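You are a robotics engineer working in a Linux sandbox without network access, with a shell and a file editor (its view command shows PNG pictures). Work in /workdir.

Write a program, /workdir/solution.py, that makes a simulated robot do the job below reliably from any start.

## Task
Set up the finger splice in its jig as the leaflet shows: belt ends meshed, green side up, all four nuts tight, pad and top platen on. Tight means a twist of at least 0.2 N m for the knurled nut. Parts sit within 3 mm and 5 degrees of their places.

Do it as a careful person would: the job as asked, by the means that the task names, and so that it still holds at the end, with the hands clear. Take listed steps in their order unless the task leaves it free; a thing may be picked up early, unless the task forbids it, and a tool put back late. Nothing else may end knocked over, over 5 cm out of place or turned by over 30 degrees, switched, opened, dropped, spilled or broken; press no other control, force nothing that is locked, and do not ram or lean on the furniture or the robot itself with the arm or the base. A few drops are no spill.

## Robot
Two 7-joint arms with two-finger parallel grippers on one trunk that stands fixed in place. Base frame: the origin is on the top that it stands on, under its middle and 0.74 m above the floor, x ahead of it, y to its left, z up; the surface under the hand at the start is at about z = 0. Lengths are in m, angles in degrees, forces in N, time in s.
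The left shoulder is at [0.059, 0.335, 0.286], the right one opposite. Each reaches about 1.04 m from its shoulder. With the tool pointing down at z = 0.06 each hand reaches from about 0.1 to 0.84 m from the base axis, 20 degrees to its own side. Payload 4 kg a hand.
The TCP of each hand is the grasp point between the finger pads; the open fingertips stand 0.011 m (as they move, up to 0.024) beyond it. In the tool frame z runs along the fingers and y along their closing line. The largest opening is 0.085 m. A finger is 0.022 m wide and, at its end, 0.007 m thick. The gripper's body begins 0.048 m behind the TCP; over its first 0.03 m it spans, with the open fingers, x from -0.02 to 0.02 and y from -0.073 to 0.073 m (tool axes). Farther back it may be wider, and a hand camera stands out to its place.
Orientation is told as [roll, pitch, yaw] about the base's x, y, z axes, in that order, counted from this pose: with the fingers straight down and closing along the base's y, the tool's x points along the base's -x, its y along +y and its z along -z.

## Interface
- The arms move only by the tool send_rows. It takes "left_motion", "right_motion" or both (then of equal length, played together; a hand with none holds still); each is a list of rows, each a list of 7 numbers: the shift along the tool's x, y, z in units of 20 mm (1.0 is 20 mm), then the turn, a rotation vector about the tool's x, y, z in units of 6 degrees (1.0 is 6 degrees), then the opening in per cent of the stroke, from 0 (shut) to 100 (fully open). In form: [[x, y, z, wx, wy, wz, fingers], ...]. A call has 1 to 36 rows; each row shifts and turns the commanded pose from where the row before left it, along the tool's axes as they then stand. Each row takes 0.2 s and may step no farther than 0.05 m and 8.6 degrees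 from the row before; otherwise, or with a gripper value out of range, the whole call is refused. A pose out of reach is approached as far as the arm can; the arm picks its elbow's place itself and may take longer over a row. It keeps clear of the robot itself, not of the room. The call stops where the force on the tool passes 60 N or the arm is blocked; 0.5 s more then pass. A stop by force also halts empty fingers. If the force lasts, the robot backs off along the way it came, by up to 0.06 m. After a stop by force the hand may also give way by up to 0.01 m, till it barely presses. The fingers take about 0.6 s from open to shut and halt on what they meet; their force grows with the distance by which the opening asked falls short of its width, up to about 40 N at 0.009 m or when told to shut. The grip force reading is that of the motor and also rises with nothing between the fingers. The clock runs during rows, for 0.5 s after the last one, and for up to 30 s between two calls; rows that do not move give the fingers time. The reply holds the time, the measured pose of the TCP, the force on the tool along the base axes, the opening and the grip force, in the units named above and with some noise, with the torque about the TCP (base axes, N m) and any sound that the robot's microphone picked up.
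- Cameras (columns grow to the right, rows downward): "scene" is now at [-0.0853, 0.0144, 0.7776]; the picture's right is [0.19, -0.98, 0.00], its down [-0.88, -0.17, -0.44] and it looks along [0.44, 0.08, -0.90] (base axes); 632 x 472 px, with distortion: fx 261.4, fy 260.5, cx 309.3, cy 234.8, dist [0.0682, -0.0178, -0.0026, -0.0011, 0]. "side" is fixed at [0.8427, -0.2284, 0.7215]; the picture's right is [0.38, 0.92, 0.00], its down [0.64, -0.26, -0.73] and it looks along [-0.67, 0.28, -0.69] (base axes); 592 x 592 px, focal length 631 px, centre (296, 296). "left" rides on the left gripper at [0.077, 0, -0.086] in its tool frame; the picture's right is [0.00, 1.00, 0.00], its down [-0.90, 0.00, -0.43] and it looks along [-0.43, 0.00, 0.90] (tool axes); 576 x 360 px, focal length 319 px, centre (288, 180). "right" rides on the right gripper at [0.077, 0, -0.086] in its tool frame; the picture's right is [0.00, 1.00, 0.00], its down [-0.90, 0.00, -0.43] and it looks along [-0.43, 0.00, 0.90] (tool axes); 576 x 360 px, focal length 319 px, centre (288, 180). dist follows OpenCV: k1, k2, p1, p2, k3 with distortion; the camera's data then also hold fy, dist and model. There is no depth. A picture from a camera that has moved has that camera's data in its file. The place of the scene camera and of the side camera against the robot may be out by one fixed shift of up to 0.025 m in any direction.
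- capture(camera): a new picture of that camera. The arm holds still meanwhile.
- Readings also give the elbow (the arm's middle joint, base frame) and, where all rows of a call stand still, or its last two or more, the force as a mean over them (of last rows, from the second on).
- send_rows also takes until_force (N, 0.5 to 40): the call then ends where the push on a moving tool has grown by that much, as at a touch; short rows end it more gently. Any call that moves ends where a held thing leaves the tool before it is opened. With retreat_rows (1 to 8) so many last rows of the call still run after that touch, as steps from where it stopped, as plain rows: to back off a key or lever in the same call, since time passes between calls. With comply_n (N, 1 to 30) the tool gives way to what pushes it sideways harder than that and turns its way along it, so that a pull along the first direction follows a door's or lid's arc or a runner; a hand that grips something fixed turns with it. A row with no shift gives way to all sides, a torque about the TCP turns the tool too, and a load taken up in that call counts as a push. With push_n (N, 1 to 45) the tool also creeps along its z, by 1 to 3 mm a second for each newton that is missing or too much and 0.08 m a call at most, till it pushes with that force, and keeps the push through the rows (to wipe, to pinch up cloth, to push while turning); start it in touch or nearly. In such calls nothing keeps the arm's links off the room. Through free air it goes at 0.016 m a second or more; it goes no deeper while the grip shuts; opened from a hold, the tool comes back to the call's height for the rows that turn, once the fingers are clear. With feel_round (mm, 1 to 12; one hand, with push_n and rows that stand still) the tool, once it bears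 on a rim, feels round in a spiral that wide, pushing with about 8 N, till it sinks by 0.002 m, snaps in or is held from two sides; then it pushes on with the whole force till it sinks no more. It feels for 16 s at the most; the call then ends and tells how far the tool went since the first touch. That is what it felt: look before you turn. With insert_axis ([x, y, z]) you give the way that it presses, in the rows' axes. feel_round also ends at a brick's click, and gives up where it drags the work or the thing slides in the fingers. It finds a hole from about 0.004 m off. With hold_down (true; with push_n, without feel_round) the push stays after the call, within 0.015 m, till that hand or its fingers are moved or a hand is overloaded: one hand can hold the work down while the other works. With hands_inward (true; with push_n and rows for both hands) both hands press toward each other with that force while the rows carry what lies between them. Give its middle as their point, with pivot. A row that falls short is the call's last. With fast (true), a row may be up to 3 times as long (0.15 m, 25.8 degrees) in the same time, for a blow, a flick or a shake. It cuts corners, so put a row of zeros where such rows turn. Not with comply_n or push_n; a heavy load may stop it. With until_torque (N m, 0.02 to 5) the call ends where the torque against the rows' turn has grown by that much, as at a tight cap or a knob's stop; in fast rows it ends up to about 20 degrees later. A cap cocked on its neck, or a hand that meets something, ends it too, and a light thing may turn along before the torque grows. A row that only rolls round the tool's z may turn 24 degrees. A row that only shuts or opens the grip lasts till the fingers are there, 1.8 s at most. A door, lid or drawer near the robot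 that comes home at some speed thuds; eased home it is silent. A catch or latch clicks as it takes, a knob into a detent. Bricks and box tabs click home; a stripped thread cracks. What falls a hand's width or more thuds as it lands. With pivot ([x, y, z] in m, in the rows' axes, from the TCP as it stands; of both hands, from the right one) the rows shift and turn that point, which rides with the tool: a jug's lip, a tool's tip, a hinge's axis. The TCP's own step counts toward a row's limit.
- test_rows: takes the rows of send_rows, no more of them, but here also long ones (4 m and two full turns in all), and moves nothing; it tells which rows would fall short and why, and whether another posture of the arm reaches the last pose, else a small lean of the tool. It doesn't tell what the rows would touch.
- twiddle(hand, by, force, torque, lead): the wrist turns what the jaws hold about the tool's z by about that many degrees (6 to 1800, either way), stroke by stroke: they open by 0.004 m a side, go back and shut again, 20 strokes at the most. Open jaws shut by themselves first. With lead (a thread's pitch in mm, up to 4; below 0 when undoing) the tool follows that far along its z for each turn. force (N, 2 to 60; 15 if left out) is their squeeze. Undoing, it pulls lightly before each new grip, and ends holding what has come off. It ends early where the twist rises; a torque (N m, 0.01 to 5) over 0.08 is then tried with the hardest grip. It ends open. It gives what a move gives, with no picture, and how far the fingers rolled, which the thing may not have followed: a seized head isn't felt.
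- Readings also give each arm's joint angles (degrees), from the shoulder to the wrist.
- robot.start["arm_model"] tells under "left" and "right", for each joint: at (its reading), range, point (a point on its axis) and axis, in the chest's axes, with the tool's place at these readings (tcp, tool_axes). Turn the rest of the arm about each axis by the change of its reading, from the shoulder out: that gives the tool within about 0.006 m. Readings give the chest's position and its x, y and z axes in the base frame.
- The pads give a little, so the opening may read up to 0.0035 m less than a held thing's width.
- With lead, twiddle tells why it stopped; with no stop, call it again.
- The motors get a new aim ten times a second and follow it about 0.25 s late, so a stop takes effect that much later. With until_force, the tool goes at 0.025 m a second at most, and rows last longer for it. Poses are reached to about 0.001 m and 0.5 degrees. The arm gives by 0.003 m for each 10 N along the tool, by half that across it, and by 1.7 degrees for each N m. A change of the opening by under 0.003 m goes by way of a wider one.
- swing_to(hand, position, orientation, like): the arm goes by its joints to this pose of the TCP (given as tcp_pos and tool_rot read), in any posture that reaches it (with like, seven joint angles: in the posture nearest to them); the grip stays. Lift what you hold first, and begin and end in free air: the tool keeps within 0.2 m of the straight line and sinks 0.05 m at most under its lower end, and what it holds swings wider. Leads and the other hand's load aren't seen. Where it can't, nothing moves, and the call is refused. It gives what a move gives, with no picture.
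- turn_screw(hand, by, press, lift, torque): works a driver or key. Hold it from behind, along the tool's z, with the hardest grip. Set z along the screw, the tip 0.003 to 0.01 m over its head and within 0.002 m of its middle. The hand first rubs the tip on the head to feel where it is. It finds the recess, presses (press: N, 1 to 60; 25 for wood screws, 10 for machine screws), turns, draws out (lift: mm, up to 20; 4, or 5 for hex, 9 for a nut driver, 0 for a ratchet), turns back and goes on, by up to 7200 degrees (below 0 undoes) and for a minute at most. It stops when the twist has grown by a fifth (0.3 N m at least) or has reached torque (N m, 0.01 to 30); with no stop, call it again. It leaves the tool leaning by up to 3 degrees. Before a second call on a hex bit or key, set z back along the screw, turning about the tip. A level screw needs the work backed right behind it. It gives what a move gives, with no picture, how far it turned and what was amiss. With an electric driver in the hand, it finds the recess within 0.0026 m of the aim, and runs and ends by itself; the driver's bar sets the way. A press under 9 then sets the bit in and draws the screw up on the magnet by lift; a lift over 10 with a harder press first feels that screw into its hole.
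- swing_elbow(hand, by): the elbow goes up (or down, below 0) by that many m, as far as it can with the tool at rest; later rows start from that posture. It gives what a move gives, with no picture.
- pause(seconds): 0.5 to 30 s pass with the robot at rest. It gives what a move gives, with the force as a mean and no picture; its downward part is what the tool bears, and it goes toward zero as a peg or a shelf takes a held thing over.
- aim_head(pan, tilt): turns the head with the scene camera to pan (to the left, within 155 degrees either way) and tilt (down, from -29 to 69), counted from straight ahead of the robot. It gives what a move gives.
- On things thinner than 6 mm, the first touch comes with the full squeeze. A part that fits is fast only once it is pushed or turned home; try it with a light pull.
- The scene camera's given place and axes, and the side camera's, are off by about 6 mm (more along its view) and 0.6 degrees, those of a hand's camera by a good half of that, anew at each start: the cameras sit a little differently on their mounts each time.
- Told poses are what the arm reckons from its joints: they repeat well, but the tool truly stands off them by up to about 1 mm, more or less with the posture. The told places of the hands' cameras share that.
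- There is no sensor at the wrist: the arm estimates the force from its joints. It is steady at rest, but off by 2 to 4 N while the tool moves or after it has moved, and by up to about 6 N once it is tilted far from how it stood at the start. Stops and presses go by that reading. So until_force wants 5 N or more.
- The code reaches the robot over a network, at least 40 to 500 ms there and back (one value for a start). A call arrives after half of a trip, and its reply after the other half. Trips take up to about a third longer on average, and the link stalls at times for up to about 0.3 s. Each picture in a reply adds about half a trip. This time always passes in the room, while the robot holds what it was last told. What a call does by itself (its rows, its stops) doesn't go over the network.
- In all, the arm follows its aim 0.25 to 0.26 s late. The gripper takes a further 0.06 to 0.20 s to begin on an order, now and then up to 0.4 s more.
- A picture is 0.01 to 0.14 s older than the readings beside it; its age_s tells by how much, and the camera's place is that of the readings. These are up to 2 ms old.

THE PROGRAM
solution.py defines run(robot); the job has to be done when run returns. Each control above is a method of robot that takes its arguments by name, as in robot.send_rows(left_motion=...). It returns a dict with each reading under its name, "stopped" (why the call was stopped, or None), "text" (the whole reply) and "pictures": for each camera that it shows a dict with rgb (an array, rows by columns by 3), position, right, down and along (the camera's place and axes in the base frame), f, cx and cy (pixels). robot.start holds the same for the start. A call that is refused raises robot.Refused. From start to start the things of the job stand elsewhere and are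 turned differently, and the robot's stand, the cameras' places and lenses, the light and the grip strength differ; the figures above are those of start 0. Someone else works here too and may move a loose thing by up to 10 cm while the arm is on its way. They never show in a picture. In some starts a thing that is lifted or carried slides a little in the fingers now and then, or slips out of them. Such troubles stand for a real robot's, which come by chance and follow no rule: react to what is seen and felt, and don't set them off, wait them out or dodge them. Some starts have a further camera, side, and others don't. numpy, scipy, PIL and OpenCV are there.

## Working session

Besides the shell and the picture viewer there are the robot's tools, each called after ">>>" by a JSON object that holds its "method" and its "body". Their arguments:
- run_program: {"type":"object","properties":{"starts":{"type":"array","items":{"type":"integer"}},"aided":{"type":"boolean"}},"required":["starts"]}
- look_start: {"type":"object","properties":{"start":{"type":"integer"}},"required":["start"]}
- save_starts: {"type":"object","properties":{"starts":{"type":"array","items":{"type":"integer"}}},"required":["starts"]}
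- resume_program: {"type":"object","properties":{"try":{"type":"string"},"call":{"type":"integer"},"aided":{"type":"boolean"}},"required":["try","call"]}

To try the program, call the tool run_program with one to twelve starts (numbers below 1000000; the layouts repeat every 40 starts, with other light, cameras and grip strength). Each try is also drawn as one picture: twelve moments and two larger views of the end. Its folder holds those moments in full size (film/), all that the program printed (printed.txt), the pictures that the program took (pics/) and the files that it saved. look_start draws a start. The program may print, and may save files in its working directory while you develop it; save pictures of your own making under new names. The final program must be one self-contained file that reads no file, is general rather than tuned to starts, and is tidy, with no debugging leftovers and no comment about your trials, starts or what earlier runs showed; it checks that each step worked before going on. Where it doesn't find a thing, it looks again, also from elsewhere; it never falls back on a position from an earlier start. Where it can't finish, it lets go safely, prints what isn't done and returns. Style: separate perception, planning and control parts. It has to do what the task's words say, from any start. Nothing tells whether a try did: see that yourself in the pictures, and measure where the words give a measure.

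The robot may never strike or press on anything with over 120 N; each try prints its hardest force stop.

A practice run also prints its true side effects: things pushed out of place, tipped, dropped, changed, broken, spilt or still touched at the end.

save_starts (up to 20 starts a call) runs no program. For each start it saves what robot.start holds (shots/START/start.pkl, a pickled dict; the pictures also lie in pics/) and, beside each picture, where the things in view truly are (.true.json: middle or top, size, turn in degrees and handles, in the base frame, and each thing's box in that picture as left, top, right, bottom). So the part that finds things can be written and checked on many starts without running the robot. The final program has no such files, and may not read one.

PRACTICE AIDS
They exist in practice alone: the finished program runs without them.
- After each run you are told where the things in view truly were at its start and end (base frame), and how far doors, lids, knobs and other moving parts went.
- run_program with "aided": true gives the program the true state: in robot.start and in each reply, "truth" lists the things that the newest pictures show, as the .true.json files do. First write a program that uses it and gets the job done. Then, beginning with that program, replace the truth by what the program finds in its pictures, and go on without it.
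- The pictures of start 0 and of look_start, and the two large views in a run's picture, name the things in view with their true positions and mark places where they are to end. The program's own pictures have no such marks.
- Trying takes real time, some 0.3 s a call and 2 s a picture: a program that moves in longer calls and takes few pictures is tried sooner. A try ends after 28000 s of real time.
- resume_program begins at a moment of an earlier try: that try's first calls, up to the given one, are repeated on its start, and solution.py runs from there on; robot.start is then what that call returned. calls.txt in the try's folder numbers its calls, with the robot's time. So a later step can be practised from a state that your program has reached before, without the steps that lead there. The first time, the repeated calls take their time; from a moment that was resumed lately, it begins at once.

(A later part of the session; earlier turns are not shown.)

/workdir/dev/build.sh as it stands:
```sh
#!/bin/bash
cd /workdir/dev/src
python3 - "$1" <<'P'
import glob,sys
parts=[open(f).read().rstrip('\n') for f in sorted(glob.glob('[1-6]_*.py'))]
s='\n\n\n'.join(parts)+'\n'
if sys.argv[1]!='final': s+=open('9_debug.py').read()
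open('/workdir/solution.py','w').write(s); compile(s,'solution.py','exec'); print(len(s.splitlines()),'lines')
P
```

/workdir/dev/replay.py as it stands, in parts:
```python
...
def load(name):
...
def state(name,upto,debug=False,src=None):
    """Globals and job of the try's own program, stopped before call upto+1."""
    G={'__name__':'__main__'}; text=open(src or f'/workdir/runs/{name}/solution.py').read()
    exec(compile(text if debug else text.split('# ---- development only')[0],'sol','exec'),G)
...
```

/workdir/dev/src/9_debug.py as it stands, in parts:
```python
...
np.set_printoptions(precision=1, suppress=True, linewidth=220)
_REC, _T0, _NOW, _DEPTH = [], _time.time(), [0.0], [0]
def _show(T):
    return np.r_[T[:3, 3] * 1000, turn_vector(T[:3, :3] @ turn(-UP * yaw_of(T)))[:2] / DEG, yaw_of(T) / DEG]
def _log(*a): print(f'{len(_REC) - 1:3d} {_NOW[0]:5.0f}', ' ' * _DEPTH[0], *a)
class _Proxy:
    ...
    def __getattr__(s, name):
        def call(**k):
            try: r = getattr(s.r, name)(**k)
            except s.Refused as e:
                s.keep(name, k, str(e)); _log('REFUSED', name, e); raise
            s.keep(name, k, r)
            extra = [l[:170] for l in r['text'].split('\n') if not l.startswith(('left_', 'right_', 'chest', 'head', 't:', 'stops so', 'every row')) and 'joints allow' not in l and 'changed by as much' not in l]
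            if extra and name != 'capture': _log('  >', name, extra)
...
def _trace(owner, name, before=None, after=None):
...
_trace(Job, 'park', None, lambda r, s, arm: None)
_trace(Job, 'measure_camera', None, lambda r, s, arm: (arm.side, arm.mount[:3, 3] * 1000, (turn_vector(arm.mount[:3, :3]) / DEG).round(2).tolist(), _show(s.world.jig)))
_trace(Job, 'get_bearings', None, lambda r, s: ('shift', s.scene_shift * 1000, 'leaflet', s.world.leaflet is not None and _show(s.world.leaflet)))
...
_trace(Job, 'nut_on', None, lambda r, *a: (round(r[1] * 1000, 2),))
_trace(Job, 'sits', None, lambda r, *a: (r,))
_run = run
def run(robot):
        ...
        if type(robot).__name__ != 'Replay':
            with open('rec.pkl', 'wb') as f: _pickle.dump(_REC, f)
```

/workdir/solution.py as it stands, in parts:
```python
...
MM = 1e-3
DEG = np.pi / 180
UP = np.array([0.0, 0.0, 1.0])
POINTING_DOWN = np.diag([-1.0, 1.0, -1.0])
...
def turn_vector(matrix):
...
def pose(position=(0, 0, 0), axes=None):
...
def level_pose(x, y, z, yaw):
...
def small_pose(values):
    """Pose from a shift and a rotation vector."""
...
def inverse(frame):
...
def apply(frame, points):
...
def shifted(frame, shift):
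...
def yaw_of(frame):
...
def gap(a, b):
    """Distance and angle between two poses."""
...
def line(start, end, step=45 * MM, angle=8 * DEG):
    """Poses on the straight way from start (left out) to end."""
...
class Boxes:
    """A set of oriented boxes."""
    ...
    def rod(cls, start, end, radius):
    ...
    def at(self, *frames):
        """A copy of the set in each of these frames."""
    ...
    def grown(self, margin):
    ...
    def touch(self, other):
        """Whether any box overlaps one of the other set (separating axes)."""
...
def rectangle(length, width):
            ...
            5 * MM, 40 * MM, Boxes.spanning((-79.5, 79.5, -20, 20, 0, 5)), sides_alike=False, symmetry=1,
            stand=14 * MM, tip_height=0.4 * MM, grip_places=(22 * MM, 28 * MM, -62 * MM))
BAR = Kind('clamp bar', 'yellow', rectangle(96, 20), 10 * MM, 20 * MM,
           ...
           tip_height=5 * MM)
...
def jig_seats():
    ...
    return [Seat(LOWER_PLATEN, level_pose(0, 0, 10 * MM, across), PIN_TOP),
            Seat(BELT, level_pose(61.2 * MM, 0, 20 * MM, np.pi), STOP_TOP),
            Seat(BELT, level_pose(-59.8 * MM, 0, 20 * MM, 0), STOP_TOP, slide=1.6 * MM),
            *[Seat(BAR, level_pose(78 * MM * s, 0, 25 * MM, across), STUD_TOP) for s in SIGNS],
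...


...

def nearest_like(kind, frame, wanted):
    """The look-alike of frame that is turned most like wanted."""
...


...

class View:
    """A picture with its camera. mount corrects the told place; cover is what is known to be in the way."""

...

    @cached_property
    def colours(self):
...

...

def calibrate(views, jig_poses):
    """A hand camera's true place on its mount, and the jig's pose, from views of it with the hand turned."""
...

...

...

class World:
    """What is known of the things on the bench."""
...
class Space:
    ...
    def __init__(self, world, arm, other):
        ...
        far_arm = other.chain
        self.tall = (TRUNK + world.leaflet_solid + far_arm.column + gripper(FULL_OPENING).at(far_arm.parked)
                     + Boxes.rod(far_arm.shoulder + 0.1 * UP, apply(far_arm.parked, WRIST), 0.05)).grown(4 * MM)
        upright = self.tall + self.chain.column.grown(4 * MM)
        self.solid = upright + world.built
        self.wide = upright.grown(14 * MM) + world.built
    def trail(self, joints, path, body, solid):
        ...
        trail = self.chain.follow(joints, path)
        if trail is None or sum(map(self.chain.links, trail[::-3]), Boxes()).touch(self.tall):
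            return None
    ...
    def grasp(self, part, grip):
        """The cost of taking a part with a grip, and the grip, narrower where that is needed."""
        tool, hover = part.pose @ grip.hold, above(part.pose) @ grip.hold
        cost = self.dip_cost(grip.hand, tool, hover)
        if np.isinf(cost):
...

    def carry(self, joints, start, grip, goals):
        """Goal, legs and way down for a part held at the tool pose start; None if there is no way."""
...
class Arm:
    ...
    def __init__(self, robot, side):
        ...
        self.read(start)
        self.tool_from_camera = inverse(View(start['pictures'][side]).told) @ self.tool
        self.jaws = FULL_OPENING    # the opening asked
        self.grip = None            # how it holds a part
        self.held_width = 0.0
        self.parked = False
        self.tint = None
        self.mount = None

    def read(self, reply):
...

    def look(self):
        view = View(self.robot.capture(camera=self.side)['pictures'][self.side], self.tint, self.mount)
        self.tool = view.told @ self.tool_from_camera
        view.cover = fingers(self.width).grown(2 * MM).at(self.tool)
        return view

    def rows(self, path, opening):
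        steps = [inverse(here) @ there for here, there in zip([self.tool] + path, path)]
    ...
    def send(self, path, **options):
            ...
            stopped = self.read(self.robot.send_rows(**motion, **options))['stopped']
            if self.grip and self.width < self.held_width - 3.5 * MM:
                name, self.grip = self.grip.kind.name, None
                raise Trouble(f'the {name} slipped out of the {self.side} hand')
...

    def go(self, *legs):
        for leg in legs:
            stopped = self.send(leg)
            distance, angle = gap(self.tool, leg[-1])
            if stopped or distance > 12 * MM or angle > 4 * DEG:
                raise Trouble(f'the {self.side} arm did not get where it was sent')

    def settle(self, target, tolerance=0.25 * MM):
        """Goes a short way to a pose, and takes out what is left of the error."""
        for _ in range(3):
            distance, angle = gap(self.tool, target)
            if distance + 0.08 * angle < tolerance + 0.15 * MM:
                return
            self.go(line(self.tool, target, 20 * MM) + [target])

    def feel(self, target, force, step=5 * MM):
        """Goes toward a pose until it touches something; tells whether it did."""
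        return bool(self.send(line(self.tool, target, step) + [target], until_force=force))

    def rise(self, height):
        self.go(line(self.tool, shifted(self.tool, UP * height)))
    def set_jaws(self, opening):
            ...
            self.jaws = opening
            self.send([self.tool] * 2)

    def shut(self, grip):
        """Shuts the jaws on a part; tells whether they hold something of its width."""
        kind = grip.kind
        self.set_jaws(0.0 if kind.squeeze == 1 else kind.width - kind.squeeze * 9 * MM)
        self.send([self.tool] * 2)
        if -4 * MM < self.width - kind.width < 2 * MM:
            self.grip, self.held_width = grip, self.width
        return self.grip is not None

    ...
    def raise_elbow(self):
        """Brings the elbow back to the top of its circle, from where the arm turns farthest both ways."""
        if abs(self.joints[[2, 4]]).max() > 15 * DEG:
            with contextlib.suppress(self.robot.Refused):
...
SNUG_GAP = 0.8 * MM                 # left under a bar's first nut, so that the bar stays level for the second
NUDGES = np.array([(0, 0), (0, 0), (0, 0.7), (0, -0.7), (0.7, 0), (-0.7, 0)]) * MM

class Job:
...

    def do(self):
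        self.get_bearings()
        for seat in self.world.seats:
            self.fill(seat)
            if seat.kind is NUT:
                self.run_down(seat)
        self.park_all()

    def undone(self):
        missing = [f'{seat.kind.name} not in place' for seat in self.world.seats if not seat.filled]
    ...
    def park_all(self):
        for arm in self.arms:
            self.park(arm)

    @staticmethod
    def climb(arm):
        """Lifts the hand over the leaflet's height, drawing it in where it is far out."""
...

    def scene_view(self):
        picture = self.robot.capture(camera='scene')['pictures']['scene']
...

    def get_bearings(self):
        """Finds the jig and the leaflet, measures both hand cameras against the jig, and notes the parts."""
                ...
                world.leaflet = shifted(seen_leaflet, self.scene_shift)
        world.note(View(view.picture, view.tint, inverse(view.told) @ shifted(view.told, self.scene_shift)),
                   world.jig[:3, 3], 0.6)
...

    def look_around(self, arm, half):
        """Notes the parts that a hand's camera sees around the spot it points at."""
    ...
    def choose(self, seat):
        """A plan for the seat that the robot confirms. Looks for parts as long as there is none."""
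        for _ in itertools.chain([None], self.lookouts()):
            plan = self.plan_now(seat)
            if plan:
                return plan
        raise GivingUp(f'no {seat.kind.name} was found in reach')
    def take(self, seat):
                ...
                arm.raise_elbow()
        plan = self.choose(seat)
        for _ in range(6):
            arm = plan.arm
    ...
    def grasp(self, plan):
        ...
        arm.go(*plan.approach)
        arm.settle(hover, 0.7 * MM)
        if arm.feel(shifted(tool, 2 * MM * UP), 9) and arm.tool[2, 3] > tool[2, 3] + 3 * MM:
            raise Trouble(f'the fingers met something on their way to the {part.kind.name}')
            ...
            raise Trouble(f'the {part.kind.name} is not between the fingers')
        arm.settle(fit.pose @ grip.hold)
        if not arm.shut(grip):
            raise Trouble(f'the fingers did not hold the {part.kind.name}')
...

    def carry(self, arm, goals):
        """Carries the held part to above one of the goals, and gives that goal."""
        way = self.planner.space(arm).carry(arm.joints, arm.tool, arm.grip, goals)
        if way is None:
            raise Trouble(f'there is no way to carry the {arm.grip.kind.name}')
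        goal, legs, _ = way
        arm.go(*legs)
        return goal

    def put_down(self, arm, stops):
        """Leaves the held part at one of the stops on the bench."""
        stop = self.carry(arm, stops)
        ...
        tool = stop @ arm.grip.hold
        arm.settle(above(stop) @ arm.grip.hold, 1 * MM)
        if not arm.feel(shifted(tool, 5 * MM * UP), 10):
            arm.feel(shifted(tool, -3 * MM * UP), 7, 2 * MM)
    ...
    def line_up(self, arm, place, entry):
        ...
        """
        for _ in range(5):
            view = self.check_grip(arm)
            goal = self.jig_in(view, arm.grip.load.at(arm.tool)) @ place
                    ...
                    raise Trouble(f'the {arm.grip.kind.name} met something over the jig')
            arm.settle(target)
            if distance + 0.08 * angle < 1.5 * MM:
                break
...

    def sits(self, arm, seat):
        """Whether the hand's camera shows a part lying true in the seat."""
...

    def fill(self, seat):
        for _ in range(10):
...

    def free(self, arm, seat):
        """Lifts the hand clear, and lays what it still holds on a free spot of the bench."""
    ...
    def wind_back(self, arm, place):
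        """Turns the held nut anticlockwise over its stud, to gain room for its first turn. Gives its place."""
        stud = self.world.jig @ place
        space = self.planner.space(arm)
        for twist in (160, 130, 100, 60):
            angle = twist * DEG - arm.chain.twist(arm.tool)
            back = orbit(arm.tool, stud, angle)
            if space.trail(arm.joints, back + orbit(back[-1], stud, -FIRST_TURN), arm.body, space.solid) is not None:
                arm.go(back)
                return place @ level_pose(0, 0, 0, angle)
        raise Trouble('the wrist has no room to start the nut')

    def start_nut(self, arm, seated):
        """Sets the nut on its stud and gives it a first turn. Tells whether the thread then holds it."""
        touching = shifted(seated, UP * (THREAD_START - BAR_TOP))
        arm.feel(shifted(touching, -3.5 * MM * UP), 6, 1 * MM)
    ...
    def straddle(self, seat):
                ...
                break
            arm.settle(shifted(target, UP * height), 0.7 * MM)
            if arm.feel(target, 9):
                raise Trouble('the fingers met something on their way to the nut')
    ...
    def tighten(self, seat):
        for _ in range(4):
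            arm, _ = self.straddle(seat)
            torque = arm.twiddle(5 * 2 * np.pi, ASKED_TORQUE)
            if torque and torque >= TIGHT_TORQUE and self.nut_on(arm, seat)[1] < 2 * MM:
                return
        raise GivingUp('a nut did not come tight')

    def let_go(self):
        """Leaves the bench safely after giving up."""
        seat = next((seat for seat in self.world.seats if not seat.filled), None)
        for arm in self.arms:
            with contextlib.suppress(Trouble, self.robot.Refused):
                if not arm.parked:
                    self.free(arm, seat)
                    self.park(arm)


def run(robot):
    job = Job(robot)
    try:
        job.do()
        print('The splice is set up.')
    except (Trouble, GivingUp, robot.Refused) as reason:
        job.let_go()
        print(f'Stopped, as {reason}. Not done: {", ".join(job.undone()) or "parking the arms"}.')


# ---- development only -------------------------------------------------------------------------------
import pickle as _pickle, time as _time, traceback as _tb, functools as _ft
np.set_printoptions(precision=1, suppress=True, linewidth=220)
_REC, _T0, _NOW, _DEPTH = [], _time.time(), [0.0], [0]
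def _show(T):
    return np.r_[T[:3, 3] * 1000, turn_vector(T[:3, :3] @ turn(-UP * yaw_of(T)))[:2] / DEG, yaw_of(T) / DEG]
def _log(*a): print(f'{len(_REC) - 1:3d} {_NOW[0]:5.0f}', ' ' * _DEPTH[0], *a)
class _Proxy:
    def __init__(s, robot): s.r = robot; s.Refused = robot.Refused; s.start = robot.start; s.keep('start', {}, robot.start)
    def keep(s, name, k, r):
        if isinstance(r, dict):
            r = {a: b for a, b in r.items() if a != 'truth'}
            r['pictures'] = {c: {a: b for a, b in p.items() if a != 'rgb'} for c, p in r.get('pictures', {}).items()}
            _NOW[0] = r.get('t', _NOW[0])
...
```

View /tmp/a.png

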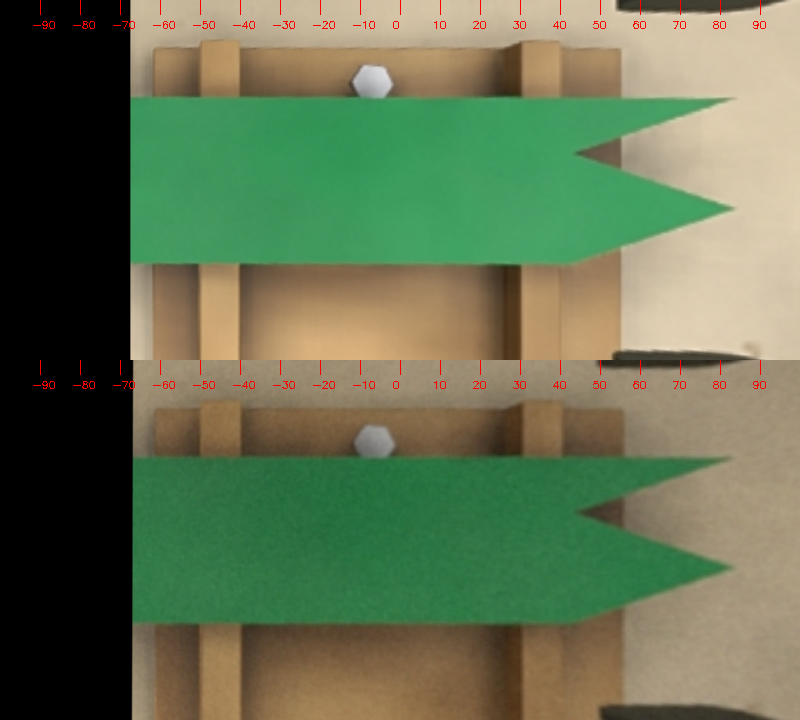

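```bash
cd /workdir/dev; cat > edit.py <<'E'
def sub(f,a,b):
    f='/workdir/dev/src/'+[n for n in __import__('os').listdir('/workdir/dev/src') if n.startswith(str(f))][0]
    s=open(f).read(); assert s.count(a)==1,(f,s.count(a),a); open(f,'w').write(s.replace(a,b))
def between(f,a,b,new):
    """replaces from a (included) up to b (left out)"""
    f='/workdir/dev/src/'+[n for n in __import__('os').listdir('/workdir/dev/src') if n.startswith(str(f))][0]
    s=open(f).read(); assert s.count(a)==1,(f,s.count(a),a); i=s.index(a); j=s.index(b,i) if b else len(s); open(f,'w').write(s[:i]+new+s[j:])
E
python3 - <<'E'
from edit import *
sub(2,"stand=14 * MM, tip_height=0.4 * MM, grip_places=(22 * MM, 28 * MM, -62 * MM))","stand=14 * MM, tip_height=-0.7 * MM, grip_places=(25 * MM, -58 * MM))")
sub(2,"level_pose(61.2 * MM, 0, 20 * MM, np.pi), STOP_TOP),","level_pose(61.4 * MM, 0, 20 * MM, np.pi), STOP_TOP, slide=0.2 * MM),")
sub(2,"level_pose(-59.8 * MM, 0, 20 * MM, 0), STOP_TOP, slide=1.6 * MM),","level_pose(-59.4 * MM, 0, 20 * MM, 0), STOP_TOP, slide=2.4 * MM),")
between(3,'class View:','    @cached_property','''def told_camera(picture):
    axes = np.column_stack([picture['right'], picture['down'], picture['along']])
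    return pose(picture['position'], Rotation.from_matrix(axes).as_matrix())


class View:
    """A picture with its camera's pose; cover is what is known to be in the way."""

    def __init__(self, picture, camera, tint=None, cover=None):
        self.picture = picture
        self.rgb = np.asarray(picture['rgb'])
        self.tint = bench_tint(self.rgb) if tint is None else tint
        self.camera, self.eye = camera, camera[:3, 3]
        self.cover = cover or Boxes()
        self.maps = {}

''')
between(3,'def calibrate(','class World:','''def calibrate(told_mount, sightings):
    """A hand camera's true pose in the tool frame, and the jig's pose.

    Each sighting holds the tool's pose and the jig's pose in the camera's frame.
    """
    marks = np.column_stack([rectangle(160, 90), np.full(4, 20 * MM)])
    tool, seen = sightings[0]
    first = tool @ told_mount @ seen

    def unpack(values):
        return (told_mount @ small_pose(values[:6]),
                level_pose(*first[:2, 3] + values[6:8], 0, yaw_of(first) + values[8]))

    def misses(values):
        mount, jig = unpack(values)
        errors = [apply(tool @ mount @ seen, marks) - apply(jig, marks) for tool, seen in sightings]
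        return np.append(np.ravel(errors) / (0.5 * MM), values[:6] / spread_of(4, 4, 4, 0.4, 0.4, 0.4))

    return unpack(least_squares(misses, np.zeros(9), x_scale=1e-3).x)


''')
sub(4,'''        if trail is None or sum(map(self.chain.links, trail[::-3]), Boxes()).touch(self.tall):''','''        if trail is None or sum(map(self.chain.links, trail[::-3]), Boxes()).touch(self.leaflet):''')
between(4,'        self.tall = (TRUNK','        self.solid = upright','''        self.leaflet = world.leaflet_solid.grown(4 * MM)
        robot = (TRUNK + self.chain.column + far_arm.column + gripper(FULL_OPENING).at(far_arm.parked)
                 + Boxes.rod(far_arm.shoulder + 0.1 * UP, apply(far_arm.parked, WRIST), 0.05))
        upright = self.leaflet + robot.grown(4 * MM)
''')
sub(5,"        self.tool_from_camera = inverse(View(start['pictures'][side]).told) @ self.tool\n","        self.mount = inverse(self.tool) @ told_camera(start['pictures'][side])\n")
sub(5,"        self.tint = None\n        self.mount = None\n","        self.tint = None\n")
between(5,'    def look(self):','    def rows(','''    def look(self):
        picture = self.robot.capture(camera=self.side)['pictures'][self.side]
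        return View(picture, self.tool @ self.mount, self.tint, fingers(self.width).grown(2 * MM).at(self.tool))

''')
sub(5,'''            if self.grip and self.width < self.held_width - 3.5 * MM:
''','''            if self.grip and (self.width < self.least_width or 'left the tool' in (stopped or '')):
''')
sub(5,"        self.held_width = 0.0\n","        self.least_width = 0.0      # under which the part is gone\n")
sub(5,"            self.grip, self.held_width = grip, self.width\n","            self.grip, self.least_width = grip, max(self.width - 3.5 * MM, (self.width + self.jaws) / 2)\n")
between(5,'    def go(self','    def feel(','''    def go(self, *legs):
        for leg in legs:
            stopped = self.send(leg + leg[-1:])
            distance, angle = gap(self.tool, leg[-1])
            if stopped or distance > 12 * MM or angle > 4 * DEG:
                raise Trouble(f'the {self.side} arm did not get where it was sent')

    def error(self, target):
        """How far the tool is from a pose, in units of what the arm can hold."""
        x, y, z = (target - self.tool)[:3, 3]
        return max(np.hypot(x, y) / (0.45 * MM), abs(z) / (0.8 * MM), gap(self.tool, target)[1] / (0.5 * DEG))

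    def settle(self, target, tolerance=1.0):
        """Goes a short way to a pose, and takes out what is left of the error."""
        for _ in range(3):
            if self.error(target) < tolerance:
                return
            self.go(line(self.tool, target, 20 * MM))

''')
sub(5,"        if abs(self.joints[[2, 4]]).max() > 15 * DEG:","        if abs(self.joints[[2, 4]]).max() > 25 * DEG:")
sub(5,'''        self.set_jaws(0.0 if kind.squeeze == 1 else kind.width - kind.squeeze * 9 * MM)
        self.send([self.tool] * 2)
''','''        self.set_jaws(0.0 if kind.squeeze == 1 else kind.width - kind.squeeze * 9 * MM)
''')
sub(5,"            self.send([self.tool] * 2)\n\n    def shut","            self.send([self.tool] * 3)\n\n    def shut")

between(6,'    def do(self):','    def undone','''    def do(self):
        self.get_bearings()
        for seat in self.world.seats:
            self.fill(seat)
        self.park_all()

''')
between(6,'    def scene_view(self):','    def get_bearings','''    def scene_view(self, picture=None):
        picture = picture or self.robot.capture(camera='scene')['pictures']['scene']
        return View(picture, shifted(told_camera(picture), self.scene_shift))

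''')
between(6,'        world.note(View(view.picture','    def look_around','''        world.note(self.scene_view(view.picture), world.jig[:3, 3], 0.6)

    def measure_camera(self, arm):
        """Looks at the jig with the hand turned in several ways, which shows how its camera really sits."""
        world, told_mount, sightings = self.world, arm.mount, []
        spots = apply(world.jig, [(u * MM, 0, 0) for u in (0, 30, -30, 60, -60, 90, -90)])
        spot = min(spots, key=lambda spot: arm.chain.strain(pose(spot + 0.1 * UP, POINTING_DOWN)))
        for twist, height in ((0, 0.17), (100, 0.1), (0, 0.1), (-100, 0.1), (50, 0.13), (-50, 0.13), (150, 0.13)):
            if len(sightings) < 4 and self.move(arm, arm.chain.upright(spot + UP * height, twist * DEG)):
                view = arm.look()
                arm.tint = view.tint if arm.tint is None else arm.tint
                rough = world.jig if sightings else find_jig(view, world.jig[:3, 3], 0.06)
                fit = rough is not None and fit_jig(view, nearest_like(2, rough, world.jig), reach=12)
                if fit and fit.share > 0.8:
                    sightings.append((arm.tool, inverse(view.camera) @ fit.pose))
                    arm.mount, world.jig = calibrate(told_mount, sightings)
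        if len(sightings) < 2:
            raise Trouble(f'the {arm.side} camera did not make out the jig')

''')
between(2,'def nearest_like',None,'''def nearest_like(symmetry, frame, wanted):
    """The look-alike of frame that is turned most like wanted."""
    step = 2 * np.pi / symmetry
    return frame @ level_pose(0, 0, 0, round(yaw_of(inverse(frame) @ wanted) / step) * step)
''')
sub(6,'''        """A plan for the seat that the robot confirms. Looks for parts as long as there is none."""
''','''        """A plan for the seat that the robot confirms. Looks for parts as long as there is none."""
        for arm in self.arms:
            if not arm.parked:
                arm.raise_elbow()
''')
sub(6,'''        for arm in self.arms:
            if not arm.parked:
                arm.raise_elbow()
        plan = self.choose(seat)
        for _ in range(6):''','''        plan = self.choose(seat)
        for _ in range(6):''')
sub(6,"        arm.settle(hover, 0.7 * MM)\n","        arm.settle(hover, 3)\n")
sub(6,"        tool, hover = part.pose @ grip.hold, above(part.pose) @ grip.hold\n        self.planner.failures","        tool, hover = part.pose @ grip.hold, above(part.pose) @ grip.hold\n        self.planner.failures")
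sub(6,"        arm.settle(fit.pose @ grip.hold)\n","        arm.settle(fit.pose @ grip.hold, 1.3)\n")
between(6,'    def carry(self','    def put_down','''    def carry(self, arm, goals):
        """Carries the held part to above one of the goals, and gives that goal."""
        for _ in range(2):
            way = self.planner.space(arm).carry(arm.joints, arm.tool, arm.grip, goals)
            if way and arm.can_go(sum(way[1], []) + way[2], arm.jaws):
                arm.go(*way[1])
                return way[0]
            arm.raise_elbow()
        raise Trouble(f'there is no way to carry the {arm.grip.kind.name}')

''')
sub(6,"        arm.settle(above(stop) @ arm.grip.hold, 1 * MM)\n","        arm.settle(above(stop) @ arm.grip.hold, 4)\n")
between(6,'        for _ in range(5):\n            view = self.check_grip','    def sits(','''        for _ in range(4):
            view = self.check_grip(arm)
            seated = self.jig_in(view, arm.grip.load.at(arm.tool)) @ place @ arm.grip.hold
            target = shifted(seated, UP * (entry + 3 * MM - place[2, 3]))
            error, height = arm.error(target), (arm.tool - target)[2, 3]
            if height > 5 * MM:
                arm.settle(shifted(target, UP * height), 3)
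                if arm.feel(target, 10):
                    raise Trouble(f'the {arm.grip.kind.name} met something over the jig')
                continue
            arm.settle(target)
            if error < 4:
                break
        return seated

    def put_in(self, arm, seat, goal):
        """Puts the held part in its seat, and lets go of it."""
        place = inverse(self.world.jig) @ self.carry(arm, [goal])
        if seat.kind is NUT:
            place = self.wind_back(arm, place)
        for x, y in NUDGES:
            seated = self.line_up(arm, place @ pose((x - seat.slide, y, 0)), seat.entry)
            waiting = arm.tool
            if self.start_nut(arm, seated) if seat.kind is NUT else self.lower(arm, seated):
                if seat.slide:
                    along = arm.load_pose[:3, 0]
                    way = seat.slide - x + (seated - arm.tool)[:3, 3] @ along
                    arm.go([shifted(arm.tool, along * way + 0.3 * MM * UP)])
                arm.release()
                return
            arm.rise((waiting - arm.tool)[2, 3])
        raise Trouble(f'the {seat.kind.name} did not go into its place')

    @staticmethod
    def lower(arm, seated):
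        """Lowers the part till it bears; tells whether that is in its seat."""
        arm.feel(shifted(seated, -2.5 * MM * UP), 9, 2 * MM)
        return arm.tool[2, 3] < seated[2, 3] + 2.2 * MM

''')
between(6,'    def fill(self','    def free(','''    def bring(self, seat):
        """Takes a part to the seat, or to a stop on the way there."""
        plan = self.take(seat)
        arm = plan.arm
        if not plan.seated:
            self.put_down(arm, [plan.goal])
            return
        self.put_in(arm, seat, plan.goal)
        if seat.kind is not NUT:
            arm.rise(CARRY_HEIGHT - seat.pose[2, 3])
            if not self.sits(arm, seat):
                print('DEV: does not lie true')
        seat.filled = True

    def fill(self, seat):
        """Does the leaflet's step for one seat, trying again after a mishap."""
        mishap = False
        for _ in range(8):
            try:
                if mishap:
                    self.recover(seat)
                    mishap = False
                if not seat.filled:
                    self.bring(seat)
                if seat.filled:
                    if seat.kind is NUT:
                        self.run_down(seat)
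                    return
            except Trouble as trouble:
                print(f'Trying again: {trouble}.')
                mishap = True
        raise GivingUp(f'the {seat.kind.name} could not be put in its place')

    def recover(self, seat):
        """Frees the working arm after a mishap, and looks at what has become of the part."""
        for arm in self.arms:
            if arm.parked:
                continue
            self.free(arm, seat)
            self.look_around(arm, 0.2)
            if seat.kind is not NUT and gap(arm.tool, self.world.jig @ seat.pose)[0] < 0.11:
                seat.filled = self.sits(arm, seat)

''')
between(6,'        stud = self.world.jig @ place\n','    def start_nut','''        stud = self.world.jig @ place
        space = self.planner.space(arm)
        arm.raise_elbow()
        for twist in (150, 170, 120, 90):
            angle = twist * DEG - arm.chain.twist(arm.tool)
            back = orbit(arm.tool, stud, angle)
            path = back + orbit(back[-1], stud, -FIRST_TURN)
            if space.trail(arm.joints, path, arm.body, space.solid) is not None and arm.can_go(path, arm.jaws):
                arm.go(back)
                return place @ level_pose(0, 0, 0, angle)
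        raise Trouble('the wrist has no room to start the nut')

''')
sub(6,"            arm.settle(shifted(target, UP * height), 0.7 * MM)\n            if arm.feel(target, 9):","            arm.settle(shifted(target, UP * height), 3)\n            if arm.feel(target, 9):")
sub(6,"        arm.settle(target)\n        return arm, space_below","        arm.settle(target, 1.3)\n        return arm, space_below")
sub(6,"NUDGES = np.array([(0, 0), (0, 0), (0, 0.7), (0, -0.7), (0.7, 0), (-0.7, 0)]) * MM","NUDGES = np.array([(0, 0), (0, 0), (0, 0.5), (0, -0.5), (0.6, 0), (-0.6, 0), (0, 1), (0, -1)]) * MM")
sub(9,"(arm.side, arm.mount[:3, 3] * 1000, (turn_vector(arm.mount[:3, :3]) / DEG).round(2).tolist(), _show(s.world.jig))","(arm.side, arm.mount[:3, 3] * 1000, _show(s.world.jig))")
sub(9,"            try: r = getattr(s.r, name)(**k)\n","            if _NOW[0] > _LIMIT: raise SystemError('DEV time limit')\n            try: r = getattr(s.r, name)(**k)\n")
sub(9,"_REC, _T0,","_LIMIT = 1700\n_REC, _T0,")
sub(9,"def _log(*a): print(f'{len(_REC) - 1:3d} {_NOW[0]:5.0f}', ' ' * _DEPTH[0], *a)","""_LINES, _print = [], print
def _log(*a):
    text = ' '.join(map(str, (f'{len(_REC) - 1:3d} {_NOW[0]:5.0f}', ' ' * _DEPTH[0], *a))); _LINES.append(text)
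    if _ECHO: _print(text)
_ECHO = __name__ == '__main__'
def print(*a):
    _log('**', *a)
    if not _ECHO: _print(len(_REC) - 1, *a)""")
sub(9,"            with open('rec.pkl', 'wb') as f: _pickle.dump(_REC, f)","            with open('rec.pkl', 'wb') as f: _pickle.dump(_REC, f)\n            with open('log.txt', 'w') as f: f.write('\\n'.join(_LINES) + '\\n')")
sub(9,"and 'joints allow' not in l","and 'joints allow' not in l and 'as far as the arm can: row 1' not in l")
sub(9,"_trace(Job, 'sits'","_trace(Job, 'wind_back', None, lambda r, j, a, p: ((a.joints / DEG).round(),))\n_trace(Job, 'sits'")
E
sed -i "s/^_ECHO = __name__ == '__main__'/_ECHO = globals().get('ECHO', False)/" src/9_debug.py; sed -i "s/G={'__name__':'__main__'}/G={'__name__':'__main__','ECHO':debug}/" replay.py
./build.sh; python3 -m pyflakes ../solution.py 2>&1 | head; python3 replay.py 011_start1 60 | cut -c1-200
```

```text
1822 lines
python3.13: No module named pyflakes
 11    24  fit_jig = [-1.5 -0.2 -2.7 -0.1  0.1 -0.3] 0.95 278
 14    28  fit_jig = [-1.6  4.2  0.4 -0.2 -0.1  0.1] 0.95 236
 17    33  fit_jig = [-0.2 -0.4  0.  -0.  -0.1  0. ] 0.94 228
 20    36  fit_jig = [ 0.3  0.4 -0.1  0.2 -0.1  0. ] 1.0 206
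 20    36  measure_camera = left [ 76.8   2.5 -89.4] [319.5 -69.4   0.    0.    0.   89.8]
 25    49  fit_jig = [ 0.8 -0.5 -2.4 -0.4  0.1 -0.1] 0.94 245
 28    54  fit_jig = [-3.5 -0.8 -0.2  0.   0.1  0. ] 0.99 222
 31    57  fit_jig = [ 0.2 -0.3 -0.5 -0.1  0.2  0.1] 0.95 210
 34    61  fit_jig = [ 0.6  0.3  0.  -0.4 -0.   0.1] 0.95 226
 34    61  measure_camera = right [ 77.1   1.5 -88.9] [319.7 -70.6   0.    0.    0.   89.9]
 34    61  note = 0.6 [('lower', 183, -330, 0, 11), ('belt ', 346, 217, 14, 11), ('belt ', 271, 217, 14, 11), ('clamp', 354, -463, 0, 12), ('clamp', 460, -8, 0, 12), ('nut', 281, -267, 0, 11), ('nut',
 34    61  get_bearings = shift [14.2 12.4  0. ] leaflet [ 546.4 -102.3    0.     0.     0.    -6. ]
 34    61  fill ===== lower platen real 13
 37    72   plan_now = left seat [ 183.8 -330.2    0.     0.     0.    62. ] lean 10 play 0.007 at [ 1.  0. 24.] legs 1 [-26.  26.  63.  80. -23.  87.  22.]
 40    81   note = 0.17 [('clamp', 354, -463, 0, 12), ('pad', 389, -380, 12, 12), ('lower', 180, -331, 0), ('nut', 281, -268, 0)]
 41    81   plan_now = left seat [ 180.7 -331.8    0.     0.    -0.    62.4] lean 10 play 0.007 at [ 1.  0. 24.] legs 1 [ 79.  55.   7.  60. -14.  59.  49.]
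 46    91   feel = False [ 0.2 -0.9  0.1]
 47    91   best_fit = [ 0.2  0.3  0.1  0.  -0.1 -0. ] 1.0 132
 51    95   shut = True 0.0559
 52    96   feel = False [  0.   0. -12.]
 53    97   ** Trying again: the left arm did not get where it was sent.
 54    99   feel = False [ 0.3 -0.5 -6.8]Traceback (most recent call last):
  File "/workdir/dev/replay.py", line 36, in <module>
    state(sys.argv[1],int(sys.argv[2]) if sys.argv[2:] else 10**9,True,'/workdir/solution.py')
    ~~~~~^^^^^^^^^^^^^^^^^^^^^^^^^^^^^^^^^^^^^^^^^^^^^^^^^^^^^^^^^^^^^^^^^^^^^^^^^^^^^^^^^^^^^
  File "/workdir/dev/replay.py", line 32, in state
    try: job.do()
         ~~~~~~^^
  File "sol", line 1298, in do
  File "sol", line 1786, in g
  File "sol", line 1590, in fill
  File "sol", line 1608, in recover
  File "sol", line 1622, in free
  File "sol", line 1348, in scene_view
KeyError: 'scene'
```

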